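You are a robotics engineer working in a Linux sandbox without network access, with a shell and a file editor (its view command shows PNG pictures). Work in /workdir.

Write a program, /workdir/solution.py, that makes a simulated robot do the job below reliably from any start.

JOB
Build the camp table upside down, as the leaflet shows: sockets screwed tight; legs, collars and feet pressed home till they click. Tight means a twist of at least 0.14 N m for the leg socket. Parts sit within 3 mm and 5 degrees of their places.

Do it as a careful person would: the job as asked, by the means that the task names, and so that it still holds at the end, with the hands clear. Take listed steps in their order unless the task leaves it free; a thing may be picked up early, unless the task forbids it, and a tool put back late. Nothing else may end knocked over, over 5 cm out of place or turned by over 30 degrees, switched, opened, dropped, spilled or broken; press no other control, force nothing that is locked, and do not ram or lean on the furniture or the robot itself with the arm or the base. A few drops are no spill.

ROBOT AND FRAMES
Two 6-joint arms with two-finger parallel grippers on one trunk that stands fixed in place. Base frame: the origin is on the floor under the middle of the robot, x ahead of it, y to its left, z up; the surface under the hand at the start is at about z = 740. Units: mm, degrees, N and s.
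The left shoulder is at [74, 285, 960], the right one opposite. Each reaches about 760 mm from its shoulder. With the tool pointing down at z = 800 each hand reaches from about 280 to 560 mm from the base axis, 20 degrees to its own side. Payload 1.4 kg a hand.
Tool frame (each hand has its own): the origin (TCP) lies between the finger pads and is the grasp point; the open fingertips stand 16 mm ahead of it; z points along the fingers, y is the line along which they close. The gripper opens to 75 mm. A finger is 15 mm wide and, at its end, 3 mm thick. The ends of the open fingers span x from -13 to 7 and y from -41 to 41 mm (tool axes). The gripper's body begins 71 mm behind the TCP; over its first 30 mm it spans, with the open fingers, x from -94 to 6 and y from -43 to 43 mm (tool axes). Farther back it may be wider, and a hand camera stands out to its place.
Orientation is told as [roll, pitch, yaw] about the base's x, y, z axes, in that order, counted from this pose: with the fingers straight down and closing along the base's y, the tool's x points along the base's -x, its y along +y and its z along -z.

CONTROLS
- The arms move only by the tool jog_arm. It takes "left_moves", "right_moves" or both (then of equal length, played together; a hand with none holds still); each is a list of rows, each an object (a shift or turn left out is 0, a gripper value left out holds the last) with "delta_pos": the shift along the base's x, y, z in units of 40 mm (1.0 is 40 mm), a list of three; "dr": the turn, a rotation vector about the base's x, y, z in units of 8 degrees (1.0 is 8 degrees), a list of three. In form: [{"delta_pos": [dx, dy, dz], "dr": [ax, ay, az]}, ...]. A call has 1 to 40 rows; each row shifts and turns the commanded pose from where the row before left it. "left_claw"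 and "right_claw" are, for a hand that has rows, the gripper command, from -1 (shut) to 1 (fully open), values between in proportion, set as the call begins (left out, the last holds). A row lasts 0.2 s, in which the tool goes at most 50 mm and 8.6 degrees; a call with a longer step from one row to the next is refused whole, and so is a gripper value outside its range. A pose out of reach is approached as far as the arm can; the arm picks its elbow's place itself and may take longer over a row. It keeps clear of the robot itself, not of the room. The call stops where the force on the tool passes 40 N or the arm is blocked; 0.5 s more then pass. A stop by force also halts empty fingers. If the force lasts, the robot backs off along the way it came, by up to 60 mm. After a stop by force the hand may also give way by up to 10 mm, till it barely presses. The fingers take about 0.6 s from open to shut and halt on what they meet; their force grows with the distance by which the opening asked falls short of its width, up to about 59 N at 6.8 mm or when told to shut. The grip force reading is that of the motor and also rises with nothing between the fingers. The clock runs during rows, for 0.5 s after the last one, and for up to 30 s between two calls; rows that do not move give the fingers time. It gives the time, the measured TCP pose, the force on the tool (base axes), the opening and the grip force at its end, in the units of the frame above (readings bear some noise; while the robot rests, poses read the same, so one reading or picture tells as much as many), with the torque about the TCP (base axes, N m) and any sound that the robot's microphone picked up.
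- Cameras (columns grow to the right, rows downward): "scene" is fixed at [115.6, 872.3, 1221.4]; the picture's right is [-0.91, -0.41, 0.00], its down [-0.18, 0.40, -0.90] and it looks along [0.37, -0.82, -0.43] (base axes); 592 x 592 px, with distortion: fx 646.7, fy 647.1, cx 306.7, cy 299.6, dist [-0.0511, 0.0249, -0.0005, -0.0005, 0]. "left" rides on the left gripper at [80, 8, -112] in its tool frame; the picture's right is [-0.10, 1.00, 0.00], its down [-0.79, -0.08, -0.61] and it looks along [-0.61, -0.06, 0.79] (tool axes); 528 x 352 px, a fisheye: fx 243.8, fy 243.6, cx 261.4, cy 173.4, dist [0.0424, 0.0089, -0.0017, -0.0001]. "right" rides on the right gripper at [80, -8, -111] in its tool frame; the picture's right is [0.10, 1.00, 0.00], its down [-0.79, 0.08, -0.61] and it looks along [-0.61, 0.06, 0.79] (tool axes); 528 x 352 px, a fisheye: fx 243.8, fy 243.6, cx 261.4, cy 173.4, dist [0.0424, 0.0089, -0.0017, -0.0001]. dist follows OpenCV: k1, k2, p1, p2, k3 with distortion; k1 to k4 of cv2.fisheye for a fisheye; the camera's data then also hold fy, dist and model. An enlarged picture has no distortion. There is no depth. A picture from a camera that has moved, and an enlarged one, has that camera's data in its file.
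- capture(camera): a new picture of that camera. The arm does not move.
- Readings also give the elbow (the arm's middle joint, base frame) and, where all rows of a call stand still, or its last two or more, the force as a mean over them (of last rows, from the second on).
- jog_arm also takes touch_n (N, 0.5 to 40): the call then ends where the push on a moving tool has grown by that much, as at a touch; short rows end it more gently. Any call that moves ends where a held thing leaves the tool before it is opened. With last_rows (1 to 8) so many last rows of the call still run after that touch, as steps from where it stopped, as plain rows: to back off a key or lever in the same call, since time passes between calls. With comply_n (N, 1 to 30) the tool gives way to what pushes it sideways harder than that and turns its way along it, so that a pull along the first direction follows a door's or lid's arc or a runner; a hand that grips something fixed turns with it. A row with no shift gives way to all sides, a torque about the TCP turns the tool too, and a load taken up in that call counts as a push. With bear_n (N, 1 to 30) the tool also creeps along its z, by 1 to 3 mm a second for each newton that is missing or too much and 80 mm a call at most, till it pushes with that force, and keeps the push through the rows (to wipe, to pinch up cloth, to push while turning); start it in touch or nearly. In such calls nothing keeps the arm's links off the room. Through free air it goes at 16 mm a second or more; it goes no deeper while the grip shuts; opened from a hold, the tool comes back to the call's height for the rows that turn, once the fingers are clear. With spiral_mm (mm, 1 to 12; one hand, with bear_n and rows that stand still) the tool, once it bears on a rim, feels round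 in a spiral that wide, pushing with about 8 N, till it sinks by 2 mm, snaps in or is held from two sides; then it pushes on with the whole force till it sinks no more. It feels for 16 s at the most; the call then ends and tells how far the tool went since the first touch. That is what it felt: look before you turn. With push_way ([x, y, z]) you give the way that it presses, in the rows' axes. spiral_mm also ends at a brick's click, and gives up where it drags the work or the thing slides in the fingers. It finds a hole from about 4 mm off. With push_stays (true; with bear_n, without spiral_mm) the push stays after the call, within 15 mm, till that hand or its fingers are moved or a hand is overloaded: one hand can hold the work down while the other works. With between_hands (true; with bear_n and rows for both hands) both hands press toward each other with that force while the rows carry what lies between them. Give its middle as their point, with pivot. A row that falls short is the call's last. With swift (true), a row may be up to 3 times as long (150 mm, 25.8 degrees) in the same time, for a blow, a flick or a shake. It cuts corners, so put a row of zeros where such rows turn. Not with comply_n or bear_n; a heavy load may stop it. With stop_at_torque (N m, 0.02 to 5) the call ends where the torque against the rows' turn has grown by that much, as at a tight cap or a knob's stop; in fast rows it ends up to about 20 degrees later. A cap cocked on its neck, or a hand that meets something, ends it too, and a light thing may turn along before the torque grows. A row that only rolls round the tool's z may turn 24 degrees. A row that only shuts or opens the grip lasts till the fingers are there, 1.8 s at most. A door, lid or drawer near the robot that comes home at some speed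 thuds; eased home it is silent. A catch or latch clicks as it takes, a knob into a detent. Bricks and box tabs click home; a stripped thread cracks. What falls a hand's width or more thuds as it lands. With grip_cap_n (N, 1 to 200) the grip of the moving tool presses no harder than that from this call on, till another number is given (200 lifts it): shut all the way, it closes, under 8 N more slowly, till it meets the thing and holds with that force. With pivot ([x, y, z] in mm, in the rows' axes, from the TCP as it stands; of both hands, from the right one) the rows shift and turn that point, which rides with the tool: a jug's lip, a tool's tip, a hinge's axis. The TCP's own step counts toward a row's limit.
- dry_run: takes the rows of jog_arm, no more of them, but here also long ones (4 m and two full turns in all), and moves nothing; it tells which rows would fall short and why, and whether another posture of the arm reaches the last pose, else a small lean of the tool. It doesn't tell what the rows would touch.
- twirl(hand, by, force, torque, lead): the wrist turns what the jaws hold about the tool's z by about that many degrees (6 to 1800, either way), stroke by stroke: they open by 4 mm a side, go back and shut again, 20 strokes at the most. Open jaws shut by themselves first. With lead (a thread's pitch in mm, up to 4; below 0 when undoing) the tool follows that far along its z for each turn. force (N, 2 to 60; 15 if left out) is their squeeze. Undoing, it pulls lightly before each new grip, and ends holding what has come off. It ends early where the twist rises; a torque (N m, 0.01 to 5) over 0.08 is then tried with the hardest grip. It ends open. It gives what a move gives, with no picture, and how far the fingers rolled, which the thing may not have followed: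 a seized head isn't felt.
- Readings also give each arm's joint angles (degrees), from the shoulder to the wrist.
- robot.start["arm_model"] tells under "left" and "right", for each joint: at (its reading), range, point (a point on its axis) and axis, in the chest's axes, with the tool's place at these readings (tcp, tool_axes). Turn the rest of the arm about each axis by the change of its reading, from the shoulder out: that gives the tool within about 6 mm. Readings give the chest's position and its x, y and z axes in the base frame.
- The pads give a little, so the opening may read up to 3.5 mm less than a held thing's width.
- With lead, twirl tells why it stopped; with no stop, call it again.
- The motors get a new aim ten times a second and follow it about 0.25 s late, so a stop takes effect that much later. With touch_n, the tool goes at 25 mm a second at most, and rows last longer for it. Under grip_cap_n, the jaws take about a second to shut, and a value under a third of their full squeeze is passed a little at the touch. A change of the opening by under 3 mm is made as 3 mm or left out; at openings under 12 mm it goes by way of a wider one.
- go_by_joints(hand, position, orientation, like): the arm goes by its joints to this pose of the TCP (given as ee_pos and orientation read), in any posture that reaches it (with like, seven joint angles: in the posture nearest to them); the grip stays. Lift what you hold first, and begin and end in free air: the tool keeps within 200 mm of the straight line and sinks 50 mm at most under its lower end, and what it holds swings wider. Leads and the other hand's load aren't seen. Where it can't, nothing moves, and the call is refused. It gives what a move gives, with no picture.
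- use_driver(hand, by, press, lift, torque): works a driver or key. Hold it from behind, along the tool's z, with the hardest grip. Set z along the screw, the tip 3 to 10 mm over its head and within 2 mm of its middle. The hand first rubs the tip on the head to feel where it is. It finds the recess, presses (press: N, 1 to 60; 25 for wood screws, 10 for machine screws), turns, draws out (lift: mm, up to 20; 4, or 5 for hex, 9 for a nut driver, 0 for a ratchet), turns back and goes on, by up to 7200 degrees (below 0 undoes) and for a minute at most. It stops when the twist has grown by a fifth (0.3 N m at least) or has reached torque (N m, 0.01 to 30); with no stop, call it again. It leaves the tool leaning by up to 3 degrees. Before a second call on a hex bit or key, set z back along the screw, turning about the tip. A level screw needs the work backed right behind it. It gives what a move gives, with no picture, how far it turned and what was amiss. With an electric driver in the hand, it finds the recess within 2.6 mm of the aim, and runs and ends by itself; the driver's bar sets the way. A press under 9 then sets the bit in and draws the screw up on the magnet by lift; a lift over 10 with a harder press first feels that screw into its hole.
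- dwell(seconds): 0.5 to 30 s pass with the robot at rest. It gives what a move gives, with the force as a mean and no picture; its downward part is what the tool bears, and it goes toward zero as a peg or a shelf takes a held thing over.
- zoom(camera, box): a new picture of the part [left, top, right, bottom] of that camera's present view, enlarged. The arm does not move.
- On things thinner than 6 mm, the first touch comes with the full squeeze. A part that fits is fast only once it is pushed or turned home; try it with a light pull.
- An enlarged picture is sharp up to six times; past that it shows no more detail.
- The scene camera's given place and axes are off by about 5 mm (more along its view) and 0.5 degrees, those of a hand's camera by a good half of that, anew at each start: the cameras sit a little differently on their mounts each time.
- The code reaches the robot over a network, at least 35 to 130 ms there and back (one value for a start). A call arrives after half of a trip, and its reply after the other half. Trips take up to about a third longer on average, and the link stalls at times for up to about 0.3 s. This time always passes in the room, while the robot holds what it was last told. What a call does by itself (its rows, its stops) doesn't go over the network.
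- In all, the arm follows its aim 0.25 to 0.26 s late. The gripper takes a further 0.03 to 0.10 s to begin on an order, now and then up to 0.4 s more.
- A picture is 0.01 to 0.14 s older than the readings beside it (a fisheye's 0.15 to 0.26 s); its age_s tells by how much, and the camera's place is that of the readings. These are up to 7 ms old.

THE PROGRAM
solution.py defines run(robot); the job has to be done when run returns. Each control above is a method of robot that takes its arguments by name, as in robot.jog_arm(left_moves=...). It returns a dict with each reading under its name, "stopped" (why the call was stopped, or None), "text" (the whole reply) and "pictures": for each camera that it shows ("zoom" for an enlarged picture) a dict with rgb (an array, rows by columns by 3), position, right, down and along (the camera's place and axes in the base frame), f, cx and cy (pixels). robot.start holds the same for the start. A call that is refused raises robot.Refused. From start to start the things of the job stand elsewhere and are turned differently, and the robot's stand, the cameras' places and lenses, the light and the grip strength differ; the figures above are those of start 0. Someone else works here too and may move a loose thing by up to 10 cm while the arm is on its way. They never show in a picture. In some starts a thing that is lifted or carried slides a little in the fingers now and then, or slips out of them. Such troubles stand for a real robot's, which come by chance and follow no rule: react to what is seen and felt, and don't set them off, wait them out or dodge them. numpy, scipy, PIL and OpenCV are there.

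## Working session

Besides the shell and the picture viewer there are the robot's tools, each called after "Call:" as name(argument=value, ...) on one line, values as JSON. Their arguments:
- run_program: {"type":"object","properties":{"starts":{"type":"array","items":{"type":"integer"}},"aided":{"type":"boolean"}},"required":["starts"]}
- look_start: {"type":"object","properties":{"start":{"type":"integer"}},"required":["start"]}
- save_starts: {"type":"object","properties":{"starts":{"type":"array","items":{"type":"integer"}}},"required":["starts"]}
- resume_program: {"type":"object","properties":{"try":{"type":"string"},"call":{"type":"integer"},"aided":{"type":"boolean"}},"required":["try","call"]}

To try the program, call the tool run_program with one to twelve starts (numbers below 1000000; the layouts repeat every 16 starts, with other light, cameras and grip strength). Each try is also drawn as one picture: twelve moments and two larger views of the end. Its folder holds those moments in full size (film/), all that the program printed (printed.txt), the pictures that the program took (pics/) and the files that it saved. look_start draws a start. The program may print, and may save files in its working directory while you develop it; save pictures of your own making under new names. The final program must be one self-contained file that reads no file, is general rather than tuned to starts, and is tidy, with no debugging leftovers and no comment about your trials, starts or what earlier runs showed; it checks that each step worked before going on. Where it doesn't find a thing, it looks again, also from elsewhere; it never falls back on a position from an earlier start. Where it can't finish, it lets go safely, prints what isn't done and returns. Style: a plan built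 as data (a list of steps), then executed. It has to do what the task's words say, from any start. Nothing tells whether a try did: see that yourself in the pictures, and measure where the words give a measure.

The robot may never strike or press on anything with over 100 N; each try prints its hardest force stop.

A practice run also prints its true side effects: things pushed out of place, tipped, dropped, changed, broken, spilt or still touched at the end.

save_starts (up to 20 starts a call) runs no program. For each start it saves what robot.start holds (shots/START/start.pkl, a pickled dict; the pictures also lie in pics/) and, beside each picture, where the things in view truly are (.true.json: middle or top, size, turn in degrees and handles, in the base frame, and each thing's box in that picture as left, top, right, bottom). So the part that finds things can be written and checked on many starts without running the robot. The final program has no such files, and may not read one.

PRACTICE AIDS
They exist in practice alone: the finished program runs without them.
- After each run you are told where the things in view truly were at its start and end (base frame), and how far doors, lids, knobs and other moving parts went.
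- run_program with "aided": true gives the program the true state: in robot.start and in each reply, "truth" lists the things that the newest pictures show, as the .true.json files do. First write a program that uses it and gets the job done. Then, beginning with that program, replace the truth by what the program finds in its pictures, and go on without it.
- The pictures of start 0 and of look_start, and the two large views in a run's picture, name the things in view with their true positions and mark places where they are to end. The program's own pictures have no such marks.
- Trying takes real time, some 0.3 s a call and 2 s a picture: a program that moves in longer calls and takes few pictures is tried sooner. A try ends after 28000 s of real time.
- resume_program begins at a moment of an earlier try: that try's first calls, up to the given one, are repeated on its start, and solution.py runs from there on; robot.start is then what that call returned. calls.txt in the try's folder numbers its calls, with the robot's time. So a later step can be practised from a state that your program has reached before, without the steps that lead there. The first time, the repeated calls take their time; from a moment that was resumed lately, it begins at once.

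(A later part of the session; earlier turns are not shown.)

```bash
cd /workdir; cat src/g_plan.py
```

```text
# ---------------------------------------------------------------- grips, routes and paths

LIFT, HOVER = 34.0, 14.0
REGRIP = 1.2
CHANCE = np.random.default_rng(0)


@dataclass
class Grasp:
    """The tool's pose in a part's frame, the width held, the opening to come with, and how poor a hold it is."""
    frame: np.ndarray
    width: float
    opening: float
    cost: float


def in_view(points, width):
    """Whether the hand's camera has a free sight of these tool-frame points."""
    local = carry(inverse(EYE), points)
    framed = np.abs(np.arctan2(local[:, :2], local[:, 2:])) < np.radians([50, 37])
    free = angle((points - EYE[:3, 3]) * [1, 0, 1], UP) < (50 if width > 11 else 27)
    return framed.all(-1) & free


def rod_grasps(shape):
    """Pinches of a brace's rod, deep ones for a cradle and shallow ones for a level surface."""
    low, high, width = shape.bands[0]
    found = []
    for turn, roll, tilt, floor in itertools.product((0, 180), range(-45, 46, 15), range(-45, 46, 15), (-4.5, 1.7)):
        opening = width + (14 if abs(roll) < 20 and floor < 0 else 7)
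        tool = shift(z=5) @ spin(EX, roll) @ pointing(turn, tilt, (0, 0, 0))
        lowest = carry(tool, block((-5.6, -opening / 2 - 2.7, 0), (7, opening / 2 + 2.7, 0)))[:, 2].min()
        reach = min(7.0, (lowest - floor) / -tool[2, 2])
        grip = reach + 6 * math.tan(math.radians(abs(tilt)))
        cost = abs(roll) / 60 + abs(tilt) / 150 + 2 / max(grip, 0.1) + 1.0 * (floor > 0)
        found += [Grasp(shift(along) @ tool @ shift(z=reach - 16), width, opening, cost + abs(along) / 120)
                  for along in np.linspace(low + 16, high - 16, 5) if grip > 3]
    return found


@functools.cache
def grasps(kind):
    """A spread of pinches in which the fingers have a line of contact and touch nothing else."""
    shape = SHAPES[kind]
    if shape.rod:
        return rod_grasps(shape)
    body, sections, found = Obstacles([], shape.cylinders), np.array(FINGER)[::-1], []
    for (low, high, width), tilt in itertools.product(shape.bands, range(-140, 141, 10)):
        line = balls(np.outer(np.arange(low + 0.25, high, 0.5), UP), 0)
        cover = hand_balls(round(width + 1.5))
        fingers, rest = cover[cover[:, 3] <= 2] * [1, 1, 1, 0], cover[cover[:, 3] > 2]
        short = high - low < 25
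        heights = spaced(low - 2, high + 2, 1) if short else spaced(low + 9, high - 9, 25)
        tools = np.array([pointing(0, tilt, (0, 0, height)) @ shift(z=-depth) for height in heights for depth in (2, 6, 9.5)])
        x, _, z = np.moveaxis(carry_balls(inverse(tools), line)[..., :3], -1, 0)
        inside = np.minimum(np.minimum(16 - z, 7 - x), 0.8 * (x - np.interp(z, sections[:, 0], sections[:, 1])))
        contact = np.minimum(np.sum(np.clip((inside - 1) / 3, 0, 1) * (z > -25), -1) / 2, 14)
        placed = carry_balls(tools, fingers)
        fine = (contact > 3.4) & (body.gap(placed) > 0) & (body.gap(carry_balls(tools, rest)) > 3)
        if abs(tilt) < 70:
            fine &= placed[..., 2].min(-1) > 2.4
        tips = (tools @ shift(z=16))[:, :3, 3]
        merit = np.where(fine, contact + 0.02 * (tips[:, 2] - 5 * np.abs(tips[:, 0])), -np.inf)
        for _ in range(4):
            k = merit.argmax()
            if np.isfinite(merit[k]):
                unseen = not in_view(carry(inverse(tools[k]), [[0, 0, shape.middle[2] * short]]), width)[0]
                found.append(Grasp(tools[k], width, width + 14, 4 / contact[k] + 1.5 * unseen))
                merit[norm(tips - tips[k]) < (2.9 if short else 12)] = -np.inf
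    if kind == "socket":
        found += [Grasp(shift(*shape.middle) @ spin(EX, side) @ pointing(0, 0, (0, 0, 13)), 40, 54, 0.9) for side in (-90, 90)]
    return found


@functools.cache
def rough_grasps(kind):
    """Narrow and slanted pinches, only good for getting a part out of a tight place."""
    shape = SHAPES[kind]
    found = []
    for grasp, slant in itertools.product(grasps(kind), (0,) if shape.long else (-22, -11, 0, 11, 22)):
        frame = shift(*shape.middle) @ spin(EX, slant) @ shift(*-shape.middle) @ grasp.frame
        across = carry(inverse(frame), shape.vertices)[:, 1]
        width = np.ptp(across) if slant else grasp.width
        frame = frame @ shift(y=(across.min() + across.max()) / 2 * bool(slant))
        found.append(Grasp(frame, width, round(width + 7), grasp.cost + abs(slant) / 20))
    return found


def strain(joints, least=3.0):
    room = joint_room(joints)
    awkward = np.abs(joints[..., 4:] - [90, 0]).sum(-1) / 300 + np.maximum(0, 65 - joints[..., 2]) / 60
    return np.where(room > least, np.maximum(0, 1 - room / 18), np.inf) + awkward


class Stance:
    """A pose of a part, maybe on supports that it is slid onto, and what coming and going there costs each hand.

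    The costs, by grasp and symmetry, begin as hopeful guesses and are checked on demand.
    """

    def __init__(self, world, part, frame, rise=LIFT, supports=(), force=0.0, extra=0.0, spare=0.0, choices=None,
                 postures=PARKED):
        rise = world.mouth(supports[0])[2] - frame[2, 3] + HOVER if supports else rise
        self.world, self.part, self.frame, self.rise, self.supports = world, part, frame, rise, supports
        self.force, self.extra, self.spare, self.postures = force, extra, spare, postures
        self.grasps = choices or grasps(part.kind)
        self.tools = frame @ SHAPES[part.kind].symmetries @ np.array([grasp.frame for grasp in self.grasps])[:, None]
        self.openings = np.array([grasp.opening for grasp in self.grasps])
        heights = self.tools[..., 2, :] @ np.array([(7, 0, 16, 1), (-5.6, 0, 16, 1), (-94, 0, -63, 1), (87, 0, -120, 1)]).T
        sideways = np.abs(self.tools[..., 2, 1])
        tips = heights[..., :2].min(-1) - sideways * (self.openings[:, None] / 2 + 2.7)
        body = np.minimum(heights[..., 2] - 43 * sideways, heights[..., 3] - 19) + BOARD_THICK
        above = np.minimum(tips, body) > world.level(carry(frame, SHAPES[part.kind].middle), -20) + 1.5
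        self.costs, self.checked, self.obstacles = {}, {}, {}
        for hand in HANDS:
            self.costs[hand], self.checked[hand] = np.full(above.shape, np.inf), np.zeros(above.shape, bool)
            guess = world.belief.guess_joints(hand, np.array([self.tools[above], moved(self.tools[above], rise * UP)]))
            self.costs[hand][above] = strain(guess, -3).max(0) + extra

    def check(self, hand, indices, count=3):
        """Checks the most hopeful symmetries of these grasps for reach and clearance, also on the way up and back."""
        costs, world = self.costs[hand], self.world
        best = np.argsort(costs[indices], axis=1)[:, :count]
        rows, columns = np.repeat(indices, best.shape[1]), best.ravel()
        fresh = np.isfinite(costs[rows, columns]) & ~self.checked[hand][rows, columns]
        rows, columns = rows[fresh], columns[fresh]
        if not len(rows):
            return
        if hand not in self.obstacles:
            self.obstacles[hand] = world.obstacles(hand, [self.part], postures=self.postures)
        tools = self.tools[rows, columns]
        ways = [moved(tools, share * self.rise * UP) for share in (0, 0.5, 1)] + [tools @ shift(z=-share * BACK_OFF) for share in (0.5, 1)]
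        joints = world.belief.joints_for(hand, np.array(ways), 2)
        pressed, give = joints[0] + wind_up(hand, joints[0], -self.force * UP), lag(hand, joints[0], self.force) / MOST_LAG
        found = strain(joints, 3 + self.spare).max(0) + self.extra
        found += np.where(joint_room(pressed) > 0, give + 2 * np.maximum(0, give - 1), 3)
        least = np.full(len(rows), np.inf)
        for posture, opening in itertools.product(joints, set(self.openings[rows])):
            alive = np.isfinite(found) & (least > 1.5) & (self.openings[rows] == opening)
            if alive.any():
                gaps = world.gaps(self.obstacles[hand], hand, posture[alive], opening, spare=self.spare)
                least[alive] = np.minimum(least[alive], gaps)
        found += 0.5 * np.maximum(0, 1 - least / 10) + 1.0 * np.maximum(0, 1 - least / 4)
        costs[rows, columns] = np.where(least > 1.5, found, np.inf)
        self.checked[hand][rows, columns] = True

    def hopes(self):
        """Costs by hand, grasp and symmetry; unchecked ones count as a little worse than guessed."""
        return np.array([self.costs[hand] + 0.3 * ~self.checked[hand] for hand in HANDS])

    def best(self, hand):
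        """The cheapest cost and tool pose for one hand."""
        while True:
            hopes = self.hopes()[HANDS.index(hand)]
            g, k = np.unravel_index(hopes.argmin(), hopes.shape)
            if np.isinf(hopes[g, k]) or self.checked[hand][g, k]:
                return hopes[g, k], self.tools[g, k]
            self.check(hand, np.argsort(hopes.min(1))[:8])


@dataclass
class Move:
    """One grip; pick is the tool's pose in the part's frame."""
    hand: str
    grasp: Grasp
    pick: np.ndarray
    target: Stance


def cheapest_moves(start, stops, goals, limit=np.inf):
    """The cheapest chain of grips from a stance to a goal, by way of any stops, and its cost."""
    if not goals:
        return [], np.inf
    nodes = [start, *stops, *goals]
    own = np.array([grasp.cost for grasp in start.grasps]) + REGRIP
    own = own + start.world.whim * (CHANCE.random((2, len(own))) + CHANCE.random((2, 1)))
    hopes = np.array([node.hopes().min(-1) for node in nodes], np.float32)
    lengths = np.array([(hope + own + hopes).min((1, 2)) for hope in hopes])
    while True:
        graph = np.where(np.isfinite(lengths), lengths, 0)
        graph[-len(goals):] = 0
        costs, before = dijkstra(graph, indices=0, return_predecessors=True)
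        path = [len(nodes) - len(goals) + costs[-len(goals):].argmin()]
        if not costs[path[0]] < limit:
            return [], np.inf
        while path[0]:
            path.insert(0, before[path[0]])
        moves = []
        for i, j in zip(path, path[1:]):
            both = hopes[i] + own + hopes[j]
            h, g = np.unravel_index(both.argmin(), both.shape)
            hand, picks = HANDS[h], {k: nodes[k].hopes()[h, g].argmin() for k in (i, j)}
            if all(nodes[k].checked[hand][g, picks[k]] for k in (i, j)):
                moves.append(Move(hand, start.grasps[g], inverse(nodes[i].frame) @ nodes[i].tools[g, picks[i]], nodes[j]))
                continue
            for k in (i, j):
                nodes[k].check(hand, np.argsort(both[h])[:min(8, np.isfinite(both[h]).sum())])
                hopes[k] = nodes[k].hopes().min(-1)
                lengths[k] = lengths[:, k] = (hopes[k] + own + hopes).min((1, 2))
            break
        else:
            return moves, costs[path[-1]]


def free_spots(world, part, anchors, heading=0):
    """Level places with room around them for a part, one near each anchor and well apart."""
    shape, board = SHAPES[part.kind], world.belief.board
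    length = 2 * shape.rod or shape.height * (part.kind == "leg")
    reach = 20 if length else shape.height / 2 + 12
    offsets = spaced(-length / 2, length / 2, 25)[:, None] * (rotation(heading * UP) @ EX)
    spots = carry(board, [(x, y, 0) for x in range(-130, 131, 13) for y in range(-520, 400, 13)])
    ends = spots[:, None] + offsets[[0, len(offsets) // 2, -1]]
    spots[:, 2] = world.level(ends, reach + 4).max(1)
    spots = spots[spots[:, 2] == world.level(ends, -reach - 4).min(1)]
    obstacles = world.obstacles(skip=[part], surfaces=False)
    room = obstacles.gap(balls(spots[:, None] + offsets + 12 * UP, reach).reshape(len(spots), -1, 4))
    wide = obstacles.gap(balls(spots + 90 * UP, 60)[:, None])
    costs, chosen = np.where(room > 4, -room / 25 - wide / 50, np.inf), []
    for anchor in anchors:
        if np.isfinite(costs).any():
            chosen.append(spots[np.argmin(costs + norm((spots - anchor)[:, :2]) / 150)])
            costs[norm(spots - chosen[-1]) < 45] = np.inf
    return chosen


def stages(world, part, goal, choices=None):
    """Stances in which a part can be set down to be gripped anew."""
    shape, board, top = SHAPES[part.kind], world.belief.board, world.belief.top
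    anchors = np.array([(*xy, goal[2]) for xy in ((420, 0), (420, -220), goal[:2], (400, 120), (450, 300))])
    if shape.rod:
        frames = [board @ shift(0, y, 7) for kind, y in CRADLES if kind == part.kind]
        if part.kind == "short brace" and not world.loose("long brace"):
            frames += [top @ shift(0, y, home("long brace", 0)[2, 3] + 8.5) for y in (0, -50, 50)]
        frames += [resting(part.kind, 0, heading, spot) for heading in (0, 90, 45, 135)
                   for spot in free_spots(world, part, anchors, heading)]
    elif part.kind == "leg":
        frames = [resting(part.kind, 90, heading + turn, spot) for heading in range(0, 180, 30)
                  for spot in free_spots(world, part, anchors[:2], heading) for turn in (0, 180)]
    else:
        spots = free_spots(world, part, np.vstack([anchors] * 2))
        frames = [resting(part.kind, 0, 0, spot) for spot in spots]
        frames += [resting(part.kind, shape.tilts[1], heading, spot) for spot in spots[:2] for heading in range(0, 360, 45)]
    taken = [world.frame(other) for other in world.parts if other.kind == part.kind and other.base not in HANDS]
    places = [(frame, []) for frame in frames] + [(world.frame(cup), [cup]) for cup in world.loose("cup") if part.kind == "leg"]
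    for frame, supports in places:
        if all(norm(other[:3, 3] - frame[:3, 3]) > 20 or angle(other[:3, 2], frame[:3, 2]) > 20 for other in taken):
            yield Stance(world, part, frame, supports=supports, spare=3, choices=choices)


def route(world, part, goals):
    """The moves that take a part to one of its goals; none if there is no way."""
    start = Stance(world, part, world.frame(part))
    moves, cost = cheapest_moves(start, [], goals)
    if goals and cost > 4.5:
        longer, _ = cheapest_moves(start, list(stages(world, part, goals[0].frame[:3, 3])), goals, cost - 0.5)
        moves = longer or moves
    return moves


def havens(world, part, choices=None):
    """Stances in which a part is out of the way; a leg waits best in a socket."""
    sockets = [other for other in world.parts if other.kind == "socket" and other.done and not world.fitted("leg", other.slot)]
    if part.kind == "leg" and sockets:
        return [Stance(world, part, world.belief.top @ home("leg", socket.slot), supports=[socket]) for socket in sockets]
    return [stance for stance in stages(world, part, world.middle(part), choices)
            if norm(stance.frame[:3, 3] - world.middle(part)) > 80]


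def rough_move(world, part):
    """A move that gets a part out of a tight place, if there is one."""
    choices = rough_grasps(part.kind)
    moves, _ = cheapest_moves(Stance(world, part, world.frame(part), choices=choices), [], havens(world, part, choices))
    return moves[0] if moves else None


def blocker(world, part):
    """One of the fewest loose things that keep a part from being taken, if it can be moved itself."""
    near = sorted((other for kind in STOCK for other in world.loose(kind) if other is not part),
                  key=lambda other: norm((world.middle(other) - world.middle(part))[:2]))[:4]
    for group in (group for count in (1, 2, 3) for group in itertools.combinations(near, count)):
        start = Stance(world.without(group), part, world.frame(part))
        if any(start.best(hand)[0] < 2.5 + len(group) for hand in HANDS):
            for other in group:
                if route(world, other, havens(world, other)):
                    return other
    return None


def firmest_move(world, part):
    """The grip that suits best for pressing a part where it stands."""
    start, goal = (Stance(world, part, world.frame(part), 0, force=25) for _ in range(2))
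    moves, _ = cheapest_moves(start, [], [goal])
    if not moves:
        raise Setback(f"the {part.kind} can't be gripped where it stands")
    return moves[0]


def longest_stroke(world, part, frame):
    """The hand, the grasp and the clockwise run of spins, in degrees, that turn a socket best."""
    upper = {round(angle(grasp.frame[:3, 2], -UP)): replace(grasp, opening=44) for grasp in grasps(part.kind)[::-1]
             if grasp.frame[2, 3] > 25 and grasp.frame[0, 2] >= 0 and grasp.frame[2, 2] < -0.45}
    stance, best = Stance(world, part, frame, 5, spare=3, choices=list(upper.values()), postures=WATCHING), (0.0, None)
    for hand in HANDS:
        stance.check(hand, np.arange(len(upper)), 36)
        for (tilt, grasp), costs in zip(upper.items(), stance.costs[hand]):
            for first, count in itertools.product(range(36), range(4, 19)):
                merit = np.sum(1.3 - costs[(first - np.arange(count)) % 36]) * (1 - tilt / 120)
                if merit > best[0]:
                    best = (merit, (hand, grasp, 10.0 * (first - np.arange(count))))
    if not best[0]:
        raise Setback("there is no room to turn the socket")
    return best[1]


def joint_span(start, end):
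    """About how far the hand travels between two postures, in mm."""
    return norm((end - start) * [9, 8, 6, 4, 3.5, 2.5])


def find_path(world, hand, goal, width, load, margin):
    """Joint waypoints to a goal posture, by way of raised postures where the straight way is blocked."""
    start, obstacles = world.arms[hand].joints, world.obstacles(hand)
    ends = np.array([start, goal])
    tight = world.gaps(obstacles, hand, ends, width, load) - 1.5

    @functools.cache
    def free(i, j):
        samples = np.linspace(nodes[i], nodes[j], 2 + int(joint_span(nodes[i], nodes[j]) / 12))
        needed = np.minimum(margin, (tight + 0.15 * joint_span(ends, samples[:, None])).min(-1))
        return all((world.gaps(obstacles, hand, samples[k::4], width, load) >= needed[k::4]).all()
                   for k in range(min(4, len(samples))))

    tools = world.belief.tool(hand, ends)
    lifts = [np.array([0, -a, -b, c, 0, 0]) for a, b, c in ((12, 0, 6), (25, 0, 12), (25, 20, 30), (45, -10, 20))]
    near = [[joints + lift for lift in lifts]
            + [world.belief.joints_for(hand, moved(tool, up * UP - back * unit((tool[:3, 3] - MOUNT[hand]) * [1, 1, 0])), 2)
               for up, back in ((40, 0), (90, 0), (150, 0), (40, 60), (110, 70), (200, 80))]
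            + [world.belief.joints_for(hand, tool @ shift(z=-70), 2)] for joints, tool in zip(ends, tools)]
    nodes = [start, goal] + [joints for side in near for joints in side if joint_room(joints) > 1]
    nodes += list(np.clip(CHANCE.normal(ends.mean(0) - [0, 25, 5, 0, 0, 0], [20, 15, 20, 25, 20, 30], (12, 6)),
                          JOINT_LOW + 5, JOINT_HIGH - 5))
    nodes = np.array(nodes)
    usable = np.r_[True, True, world.gaps(obstacles, hand, nodes[2:], width, load) > min(margin, tight.min() + 5)]
    lengths = np.where(usable & usable[:, None], joint_span(nodes, nodes[:, None]) + 40, np.inf)
    while True:
        _, before = dijkstra(np.where(np.isfinite(lengths), lengths, 0), indices=1, return_predecessors=True)
        if before[0] < 0:
            return None
        path = [0]
        while path[-1] != 1:
            path.append(before[path[-1]])
        blocked = next((edge for edge in zip(path, path[1:]) if not free(*edge)), None)
        if blocked is None:
            return nodes[path[1:]]
        lengths[blocked], lengths[blocked[::-1]] = np.inf, np.inf


def viewpoints(world, hand, targets, distance, seen_from=(), skip=(), beside=None):
    """Postures from which a hand's camera has a free view of some points, best first.

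    The view is steep, or from the side where it is to watch the arm beside it at work.
    """
    target = np.mean(targets, 0)
    turns = np.array([pointing(heading, tilt, (0, 0, 0)) for heading in range(-120, 121, 15) for tilt in range(-15, 96, 10)])
    rays = np.concatenate([turns[:, :3, :3] @ rotation(-a * EY)[:, 2] for a in (12, 27)] * 4)
    ranges = np.repeat(distance * np.array([1, 1.25, 1.5, 1.8]), len(rays) // 4)
    eyes = target - rays * ranges[:, None]
    turns = np.concatenate([turns] * 8)
    joints = world.belief.joints_for(hand, moved(turns, eyes - turns[:, :3, :3] @ EYE[:3, 3]), 2)
    costs = (strain(joints) + np.abs(angle(rays, -UP) - (60 if beside else 0)) / 40 + ranges / distance
             + np.abs(joints[:, 4:] - [90, 0]).sum(-1) / 200 + joint_span(joints, world.arms[hand].joints) / 1500)
    for eye in seen_from:
        costs += 2 * np.maximum(0, 1 - angle(rays, target - eye) / 30)
        if beside:
            costs += 1.5 * np.abs(unit(rays[:, :2]) @ unit((target - eye)[:2])) ** 2 / len(seen_from)
    order = np.argsort(costs)[:min(400, np.isfinite(costs).sum())]
    order = order[world.gaps(world.obstacles(hand, postures=None if beside else PARKED), hand, joints[order], OPEN) > 20][:80]
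    things = world.obstacles(skip=skip, surfaces=False)
    for point in targets if len(order) else ():
        sights = point + (eyes[order] - point)[:, None] * np.linspace(0.08, 1, 30)[:, None]
        hidden = things.gap(balls(sights, 12).reshape(-1, 30, 4)) < 0
        if beside:
            cover = np.vstack([carry_balls(beside.tool, hand_balls(round(beside.width))), link_balls(beside.hand, beside.joints)])
            hidden |= (cdist(sights.reshape(-1, 3), cover[:, :3]) < cover[:, 3] + 9).reshape(len(order), -1).any(1)
        costs[order] += 1.5 * hidden
    return list(joints[order[np.argsort(costs[order])]])
```

```bash
cd /workdir; cat src/f_world.py src/e_arm.py
```

```text
# ---------------------------------------------------------------- what stands where

PARKED = {hand: np.array([0.0, -15.0, 65.0, 80.0, 90.0, 0.0]) for hand in HANDS}
WATCHING = {hand: backward(hand, pointing(40 * SIDE[hand], 10, MOUNT[hand] + (230, 50, 90))) for hand in HANDS}


@dataclass(eq=False)
class Part:
    """A thing with its pose relative to the board, the top or a hand; the slot is the corner it is on.

    While it is held, its refuge is the base, pose and slot that it may fall back to.
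    """
    kind: str
    base: str = "board"
    local: np.ndarray = None
    slot: int = None
    turned: float = 0.0
    done: bool = False
    refuge: tuple = None


def balls(points, radius):
    points = np.reshape(points, (-1, 3))
    return np.c_[points, np.full(len(points), radius)]


def spaced(start, end, step):
    return np.linspace(start, end, 2 + int(np.max(np.abs(np.subtract(end, start))) / step))


@functools.cache
def hand_balls(width):
    """Balls (x, y, z, radius) that cover the fingers, the gripper and its camera, in the tool frame."""
    sections, cover = np.array(FINGER)[::-1], []
    for z in (16, 12, 8, 3, -3, -11, -19, -27, -35, -44, -53, -58, -63):
        least, front, back = (np.interp(z, sections[:, 0], sections[:, k]) for k in (1, 2, 3))
        step, radius = (5, 0) if z > -12 else (11, 2)
        face = np.vstack([spaced((7, 0, z), (least, 0, z), step), spaced((7, front, z), (least, back, z), step)])
        cover += [balls((face + [0, width / 2, 0]) * [1, side, 1], radius) for side in (1, -1)]
    half = max(43, width / 2 + 26) - 7
    for z in (-71, -93):
        cover.append(balls([(x, y, z) for x in spaced(-87, 0, 16) for y in spaced(-half, half, 16)], 11))
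    cover.append(balls(spaced((-TOOL_OFFSET, 0, -120), (-TOOL_OFFSET, 0, -190), 25), 36))
    cover.append(balls(spaced((-10, 0, -128), (75, 0, -122), 12), 13))
    cover.append(balls(carry(EYE, [(x, y, z) for x in (-15, 0, 15) for y in (-15, 0, 15) for z in (-5, -18)]), 7))
    return np.vstack(cover)


@functools.cache
def part_balls(kind):
    cover = []
    for start, end, radius in SHAPES[kind].cylinders:
        axis = spaced(start, end, 7)
        thin = radius < 9
        cover.append(balls(axis if thin else axis[:, None] + np.c_[radius * RING[::4], np.zeros(12)], radius * thin))
    return np.vstack(cover)


def carry_balls(frames, cover):
    centres = cover[:, :3] @ np.swapaxes(frames[..., :3, :3], -1, -2) + frames[..., None, :3, 3]
    return np.concatenate([centres, np.broadcast_to(cover[:, 3:], centres.shape[:-1] + (1,))], -1)


def link_balls(hand, joints):
    """Balls that cover the elbow, the forearm and the wrist."""
    _, points, axes = chain(hand, joints)
    elbow, wrist, cross = (points[..., k, :] for k in (2, 3, 4))
    centres = [elbow + share * (wrist - elbow) for share in np.linspace(0, 1, 6)]
    centres += [cross, cross - 62 * SIDE[hand] * axes[..., 4, :]]
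    return np.concatenate([np.stack(centres, -2), np.full(elbow.shape[:-1] + (len(centres), 1), 48.0)], -1)


def signed_distance(beyond):
    return norm(np.maximum(beyond, 0)) + np.minimum(beyond.max(-1), 0)


class Obstacles:
    """Boxes (frame, low corner, high corner) and cylinders (start, end, radius)."""

    FAR = 25.0

    def __init__(self, boxes, cylinders):
        self.boxes = [(inverse(frame @ shift(*np.add(low, high) / 2)), np.subtract(high, low) / 2)
                      for frame, low, high in boxes]
        starts, ends, self.radii = (np.array(column, float) for column in zip(*cylinders))
        self.centres, self.axes, self.halves = (starts + ends) / 2, unit(ends - starts), norm(ends - starts) / 2

    def gap(self, covers):
        """The least distance from each set of balls to any obstacle, up to FAR."""
        gaps = np.full(len(covers), self.FAR)
        for first in range(0, len(covers), 64):
            some = covers[first:first + 64].astype(np.float32)
            points, radii = some[..., :3].reshape(-1, 3), some[..., 3].ravel()
            least = np.full(len(points), self.FAR, np.float32)
            for back, half in self.boxes:
                beyond = np.abs(points @ back[:3, :3].T.astype(np.float32) + back[:3, 3].astype(np.float32)) - half
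                near = np.flatnonzero(np.maximum(np.maximum(beyond[:, 0], beyond[:, 1]), beyond[:, 2]) < radii + self.FAR)
                least[near] = np.minimum(least[near], signed_distance(beyond[near]) - radii[near])
            reach = np.hypot(self.halves, self.radii) + self.FAR
            rows, k = np.nonzero(cdist(points, self.centres) < reach + radii[:, None])
            offset = points[rows] - self.centres[k]
            along = np.sum(offset * self.axes[k], -1)
            aside = norm(offset - along[:, None] * self.axes[k])
            distance = signed_distance(np.c_[aside - self.radii[k], np.abs(along) - self.halves[k]]) - radii[rows]
            np.minimum.at(least, rows, distance.astype(np.float32))
            gaps[first:first + 64] = least.reshape(len(some), -1).min(1)
        return gaps


class World:
    """The known things. Whim is how much chance the planner adds to its costs, to try another way after a setback."""

    def __init__(self, belief, arms):
        self.belief, self.arms, self.whim = belief, arms, 0.0
        self.parts = [Part(kind, "board", shift(*cup)) for cup in CUPS for kind in ("cup", "leg")]
        self.parts += [Part("stud", "top", shift(*corner, TOP_THICK), slot) for slot, corner in enumerate(CORNERS)]
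        self.parts += [Part(kind, "board", shift(0, y, 7)) for kind, y in CRADLES]

    def base(self, name):
        return self.arms[name].tool if name in HANDS else getattr(self.belief, name)

    def frame(self, part):
        return self.base(part.base) @ part.local

    def mouth(self, part):
        return carry(self.frame(part), SHAPES[part.kind].mouth)

    def middle(self, part):
        return carry(self.frame(part), SHAPES[part.kind].middle)

    def ground(self, frame):
        return "top" if self.level(frame[:3, 3]) > self.belief.board[2, 3] else "board"

    def put(self, part, frame, hand=None):
        part.base = hand or self.ground(frame)
        part.local = inverse(self.base(part.base)) @ frame

    def without(self, parts):
        world = copy.copy(self)
        world.parts = [part for part in self.parts if part not in parts]
        return world

    def fitted(self, kind, slot):
        return next((part for part in self.parts if (part.kind, part.slot) == (kind, slot)), None)

    def stack(self, part):
        """A part and whatever shares its upright axis."""
        return [other for other in self.parts if norm((self.frame(other) - self.frame(part))[:2, 3]) < 6]

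    def level(self, points, radius=0.0):
        """The height of the highest surface within a radius of each point."""
        board, top = self.belief.board, self.belief.top
        on_top, on_board = ((np.abs(carry(inverse(frame), points)[..., :2]) < half + radius).all(-1)
                            for frame, half in ((top, TOP_HALF), (board, BOARD_HALF)))
        return board[2, 3] + np.where(on_top, TOP_THICK, np.where(on_board, 0, -BOARD_THICK))

    def rest(self, kind, frame, radius=0.0):
        """This pose, raised or lowered until the part touches what is under it."""
        corners = carry(frame, SHAPES[kind].vertices)
        corners = np.vstack([corners, (corners[len(RING):] + corners[:-len(RING)]) / 2])
        return moved(frame, UP * (self.level(corners, radius) - corners[:, 2]).max())

    def room(self, cover):
        """How far some balls are from the nearest known thing."""
        return self.obstacles(surfaces=False).gap(cover[None])[0]

    def loose(self, kind):
        return [part for part in self.parts if part.kind == kind and part.slot is None]

    def held(self, hand):
        return next((part for part in self.parts if part.base == hand), None)

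    def mask(self, view, skip=(), within=np.inf):
        """Hides the arms and the known things, as far as they are within a distance of the camera."""
        bodies = [carry(self.belief.board @ LEAFLET[0], block(*LEAFLET[1:]))]
        bodies += [carry(self.frame(part), vertices[::1 + len(vertices) // 16]) for part in self.parts
                   if part not in skip for _, vertices in SHAPES[part.kind].pieces]
        for arm in self.arms.values():
            bodies += [ball[:3] + block((-35,) * 3, (35,) * 3) for ball in link_balls(arm.hand, arm.joints)[:6]]
            if view.distance(self.belief.camera(arm.hand, arm.joints)[:3, 3]) > 30:
                bodies += [carry(arm.tool, vertices) for vertices in hand_pieces(arm.width) + [CAMERA_BODY]]
        for vertices in bodies:
            if view.distance(vertices.mean(0)) < within:
                view.hide(vertices, 2.5)

    def obstacles(self, hand=None, skip=(), surfaces=True, postures=None):
        """What is in a hand's way now, or once the other arm has taken up one of these postures."""
        board, top = self.belief.board, self.belief.top
        boxes = [(board @ LEAFLET[0], *LEAFLET[1:]),
                 (board, (-900, -900, -500), (900, TABLE_LOW[1] + 10, 900)),
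                 (np.eye(4), (-100, -440, 800), (170, 440, 880))]
        if surfaces:
            boxes += [(board, (TABLE_LOW[0], -900, -90), (900, 900, -BOARD_THICK)),
                      (board, (*-BOARD_HALF, -20), (*BOARD_HALF, 0)), (top, (*-TOP_HALF, -9), (*TOP_HALF, TOP_THICK))]
        cylinders = [(*carry(self.frame(part), [start, end]), radius) for part in self.parts
                     if part not in skip and part.base != hand for start, end, radius in SHAPES[part.kind].cylinders]
        cylinders += [(*carry(top, [(x, -100, TOP_THICK), (x, 100, TOP_THICK)]), 3.5) for x in (-43, 43)]
        cylinders += [(*carry(board, [(x, y, 0), (x, y, 14)]), 9) for kind, y in CRADLES
                      for x in (18 - SHAPES[kind].rod, SHAPES[kind].rod - 18)]
        for other in self.arms.values():
            if hand and other.hand != hand:
                joints = postures[other.hand] if postures else other.joints
                points, tool = chain(other.hand, joints)[1], self.belief.tool(other.hand, joints)
                cylinders += [(points[k], points[k + 1] + 40 * unit(points[k + 1] - points[k]), 65) for k in (1, 2, 3)]
                cylinders += [(*carry(tool, [(-44, 0, -200), (-30, 0, 20)]), 100), (*carry(tool, [(0, 0, -120), (115, 0, -120)]), 40)]
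        return Obstacles(boxes, cylinders)

    def standoff(self, hand, tool):
        """A tool pose drawn back, within reach, till nothing is between the fingers or near their tips."""
        tools = np.array([tool @ shift(z=-back) for back in np.arange(0, 100, 12)])
        tools = tools[:max(1, np.cumprod(joint_room(self.belief.joints_for(hand, tools, 2)) > 1).sum())]
        fingers = hand_balls(0)[hand_balls(0)[:, 3] <= 2]
        clear = self.obstacles(hand, surfaces=False, postures=PARKED).gap(carry_balls(tools, fingers)) > 8
        least = min(3, len(tools) - 1)
        return tools[least + clear[least:].argmax()]

    def gaps(self, obstacles, hand, joints, width, load=None, spare=0.0):
        """Clearances of an arm in these postures; load is the kind and tool-frame pose of what it holds."""
        cover = hand_balls(round(width))
        cover = cover + np.outer(cover[:, 3] > 0, [0, 0, 0, spare])
        if load:
            cover = np.vstack([cover, carry_balls(load[1], part_balls(load[0]))])
        tools = self.belief.tool(hand, joints)
        return obstacles.gap(np.concatenate([carry_balls(tools, cover), link_balls(hand, joints)], -2))


# ---------------------------------------------------------------- driving an arm and its camera

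OPEN, BACK_OFF, MOST_LAG = 75.0, 36.0, 88.0


def read_pose(reply, hand):
    turn = Rotation.from_euler("xyz", reply[hand + "_orientation"], degrees=True).as_matrix()
    return pose(turn @ np.diag([-1.0, 1.0, -1.0]), reply[hand + "_ee_pos"])


def between(start, end, count):
    twist = twist_between(start, end)
    return [nudged(start, twist * k / count) for k in range(1, count + 1)]


class Link:
    """The robot, its newest readings, and how many clicks it has heard."""

    def __init__(self, robot):
        self.robot, self.reply, self.clicks = robot, robot.start, 0

    def call(self, control, **arguments):
        try:
            reply = getattr(self.robot, control)(**arguments)
        except self.robot.Refused as refusal:
            raise Setback(f"{control} was refused: {refusal}") from refusal
        self.reply = {**self.reply, **reply}
        self.clicks += bool(re.search("heard:.*(click|snap)", reply["text"]))
        return reply


class Arm:
    """One arm. Its aim is the pose it would read if nothing pushed on it; its tool pose is the true one."""

    def __init__(self, link, hand, belief):
        self.link, self.hand, self.belief = link, hand, belief
        self.lens = link.reply["pictures"][hand]
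        self.aim, self.lead, self.grasp = self.reading, np.zeros(6), None

    @property
    def reply(self):
        return self.link.reply

    @property
    def reading(self):
        return read_pose(self.reply, self.hand)

    @property
    def joints(self):
        return backward(self.hand, self.reading)

    @property
    def tool(self):
        return self.belief.tool(self.hand, self.joints)

    @property
    def width(self):
        return self.reply[self.hand + "_grip_width"]

    @property
    def holding(self):
        return 0.68 * self.grasp.width < self.width < self.grasp.width + 3

    def play(self, aims, rest=1, **options):
        """Moves the aim through these poses, a row each; every joint is led by what its friction swallows."""
        rows, most = [], np.array([8.5, 49]) * (3 if options.get("swift") else 1)
        for aim in aims:
            for step in between(self.aim, aim, 1 + int(max(norm(twist_between(self.aim, aim).reshape(2, 3)) / (most - (0.8, 11))))):
                here, there = backward(self.hand, self.aim), backward(self.hand, step)
                lead = np.clip(self.lead + 6 * (there - here), -JOINT_FRICTION, JOINT_FRICTION)
                twist = (twist_between(self.aim, step) + twist_between(forward(self.hand, there), forward(self.hand, there + lead))
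                         - twist_between(forward(self.hand, here), forward(self.hand, here + self.lead)))
                count = 1 + int(max(norm(twist.reshape(2, 3)) / most))
                rows += [{"delta_pos": (twist[3:] / 40 / count).tolist(), "dr": (twist[:3] / 8 / count).tolist()}] * count
                self.aim, self.lead = step, lead
        rows += [{}] * rest
        for first in range(0, len(rows), 40):
            if self.link.call("jog_arm", **{self.hand + "_moves": rows[first:first + 40]}, **options)["stopped"]:
                self.aim, self.lead = self.reading, np.zeros(6)
                raise Stopped(f"the {self.hand} arm was stopped: {self.reply['stopped']}")

    def settle(self, goal, within):
        """Corrects for friction and sag till the readings show this pose, or backs off if it is held up."""
        wound = np.zeros(6)
        for turn in range(7):
            self.aim = self.reading
            error = twist_between(self.aim, goal)
            if (norm(error.reshape(2, 3)) < np.multiply((0.65, 1), within + 0.6 * max(0, turn - 2))).all():
                return
            stuck = norm(error[3:]) > 2.5 and wound[3:] @ unit(error[3:]) > max(8, 2 * norm(error[3:]))
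            if stuck or error[5] < -1 and self.reply[self.hand + "_force"][2] > 6:
                self.play([nudged(self.aim, -wound)])
                self.aim = self.reading
                if norm(error[3:]) > within + 4:
                    raise Setback(f"something is in the {self.hand} hand's way")
                return
            self.play([nudged(self.aim, error * (0.7 if turn else 1))])
            wound += error * (0.7 if turn else 1)

    def follow(self, waypoints, pace):
        """Runs through joint angles, at so many mm a row."""
        aims, here = [], self.joints
        for there in waypoints:
            samples = forward(self.hand, np.linspace(here, there, 21))
            steps = twist_between(samples[:-1], samples[1:])
            count = 1 + int(20 * max(norm(steps[:, :3]).max() / 7.4, norm(steps[:, 3:]).max() / pace))
            aims += list(forward(self.hand, np.linspace(here, there, count + 1)[1:]))
            here = there
        self.aim = self.reading
        self.play(aims)
        self.settle(aims[-1], 6.0)

    def reading_for(self, tool):
        joints = self.belief.joints_for(self.hand, tool)
        if np.min(joint_room(joints)) < -1:
            raise Setback(f"a pose is out of the {self.hand} arm's reach")
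        return forward(self.hand, joints)

    def slide(self, tool, within=None, pace=10.0):
        """Moves the tool straight to a true pose, and settles there if a tolerance is given."""
        goal = self.reading_for(tool)
        twist = twist_between(self.aim, goal)
        self.play(between(self.aim, goal, 1 + int(max(norm(twist[:3]) / 5, norm(twist[3:]) / pace))))
        if within:
            self.settle(goal, within)

    def seek(self, tool, mouths, depth, covariance):
        """Lets the held part feel its way, pressing lightly, into the openings that it touches at this pose.

        It feels farther where its place is less certain. A brace with one eye on is swung about that eye.
        """
        local, reach = carry(inverse(tool), mouths), np.linalg.cholesky(covariance + 0.6 * np.eye(2)) / 3.3
        bias, sunk = np.zeros(6), np.zeros(len(mouths))
        for k in range(13):
            aside = np.r_[max(0, k - 3) * reach @ RING[19 * k % len(RING)], 0]
            hinge, lever = mouths[sunk.argmax()], mouths[sunk.argmin()] - mouths[sunk.argmax()]
            goal = moved(tool, aside)
            if np.ptp(sunk) > 2.5:
                goal = swung(tool, hinge, np.degrees(2 * np.cross(lever, aside)[2] / (lever @ lever)))
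            force = min(0.4 * k, 3.5 if sunk.min() > 2 else 1.6)
            self.play([self.pushing(moved(nudged(goal, bias), -3.5 * UP), force)])
            error, sunk = twist_between(self.tool, goal), (mouths - carry(self.tool, local))[:, 2]
            if sunk.min() > depth:
                self.play([self.reading_for(moved(nudged(tool, bias), -(error[5] + 1) * UP))])
                return True
            bias[:5] += np.clip(0.6 * error[:5], -2, 2) * (sunk.max() < 1.5)
        return False

    def lower(self, tool, until, stride=8.0):
        """Goes gently down to a height above this pose, or till it is held up; returns the height reached."""
        aimed = self.aim[2, 3] - self.reading[2, 3] + self.tool[2, 3] - tool[2, 3]
        while True:
            height = self.tool[2, 3] - tool[2, 3]
            if height < until + 1 or height - aimed > 7 or aimed < until - 4:
                return height
            aimed -= np.clip(aimed - until + 1, 3, stride)
            self.slide(moved(tool, aimed * UP), pace=4)

    def ease(self):
        """Stops pushing."""
        self.play([self.reading])

    def pushing(self, tool, force, way=-UP):
        """The aim at which the tool, held up at this pose, pushes with a force, as far as it can."""
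        joints = backward(self.hand, self.reading_for(tool))
        wound = wind_up(self.hand, joints, force * way)
        return forward(self.hand, joints + wound * min(1, MOST_LAG / max(lag(self.hand, joints, force), 1)))

    def drag(self, by):
        """Slides what the fingers hold along the table, with as much force as that takes; returns how far it went."""
        start = self.tool
        for force in np.arange(0, 6, 0.75):
            if (self.tool - start)[:3, 3] @ unit(by) < norm(by) - 4:
                self.play(between(self.aim, self.pushing(moved(start, by), force, unit(by)), 3 if force else 12))
        self.ease()
        return (self.tool - start)[:3, 3] * (1, 1, 0)

    def press(self, seat, travel):
        """Pushes down harder and harder, then with a short run-up, till something clicks; returns whether it did."""
        def level(above):
            return moved(seat, UP * (self.tool[2, 3] - seat[2, 3] + above))

        clicks, most = self.link.clicks, min(30, MOST_LAG / lag(self.hand, self.joints, 1))
        with contextlib.suppress(Stopped):
            for force in np.linspace(0, most, 2 + int(most / 3))[1:]:
                if self.link.clicks == clicks:
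                    self.play([self.pushing(level(0), force)])
        for run_up in (3, 5, 8, 11, 14):
            if self.link.clicks == clicks and self.holding and run_up + 5 < travel:
                with contextlib.suppress(Stopped):
                    self.ease()
                    self.slide(level(run_up + 3))
                    self.play([self.pushing(moved(seat, -min(2 * run_up, 16) * UP), 0.8 * most)], swift=True)
        return self.link.clicks > clicks

    def grip(self, width, squeeze=200):
        self.play([], rest=3, grip_cap_n=squeeze, **{self.hand + "_claw": float(np.clip(2 * width / OPEN - 1, -1, 1))})

    def pinch(self, squeeze=200):
        self.grip(0, squeeze)
        if not self.holding:
            raise Setback(f"the {self.hand} fingers didn't close on the part as they should")

    def twist(self, tools):
        """Turns clockwise through these poses with fingers that may slip; returns the degrees turned."""
        before = self.tool
        try:
            self.play(self.reading_for(tools))
        except Stopped:
            if "left the tool" not in self.reply["stopped"]:
                raise
        return (10 - twist_between(before, self.tool)[2]) % 360 - 10

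    def view(self, picture):
        view = View(picture, self.belief.camera(self.hand, self.joints))
        for vertices in hand_pieces(self.width + 1):
            view.hide(carry(self.tool, vertices), 1.5)
        return view

    def capture(self):
        return self.view(self.link.call("capture", camera=self.hand)["pictures"][self.hand])

    def zoom(self, points, margin=8):
        """An enlarged picture that shows these points."""
        camera = self.belief.camera(self.hand, self.joints)
        pixels = lens_pixels(self.lens, carry(inverse(camera), points))
        least = max(45, 60 * self.lens["f"] / norm(np.mean(points, 0) - camera[:3, 3]))
        size = np.array(self.lens["rgb"].shape[1::-1])
        half = np.minimum(max(least, np.ptp(pixels, axis=0).max() / 2 + margin), size / 2)
        middle = np.clip((pixels.min(0) + pixels.max(0)) / 2, half, size - half)
        box = [int(value) for value in np.r_[middle - half, middle + half]]
        return self.view(self.link.call("zoom", camera=self.hand, box=box)["pictures"]["zoom"])

    def find_fingers(self):
        """Fits the open fingers in their own camera's picture, starting from its nominal seat."""
        tips = [("dark", vertices) for vertices in finger_pieces(self.width, FINGER[:3])]
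        view = self.zoom(carry(self.tool, [(7, side * self.width / 2, z) for side in (-1, 1) for z in (16, -20)]))
        view.frame, view.hidden[:] = self.belief.seats[self.hand], 0
        return fit_shape([view], tips, np.eye(4), doubt(0.1, 3))
```

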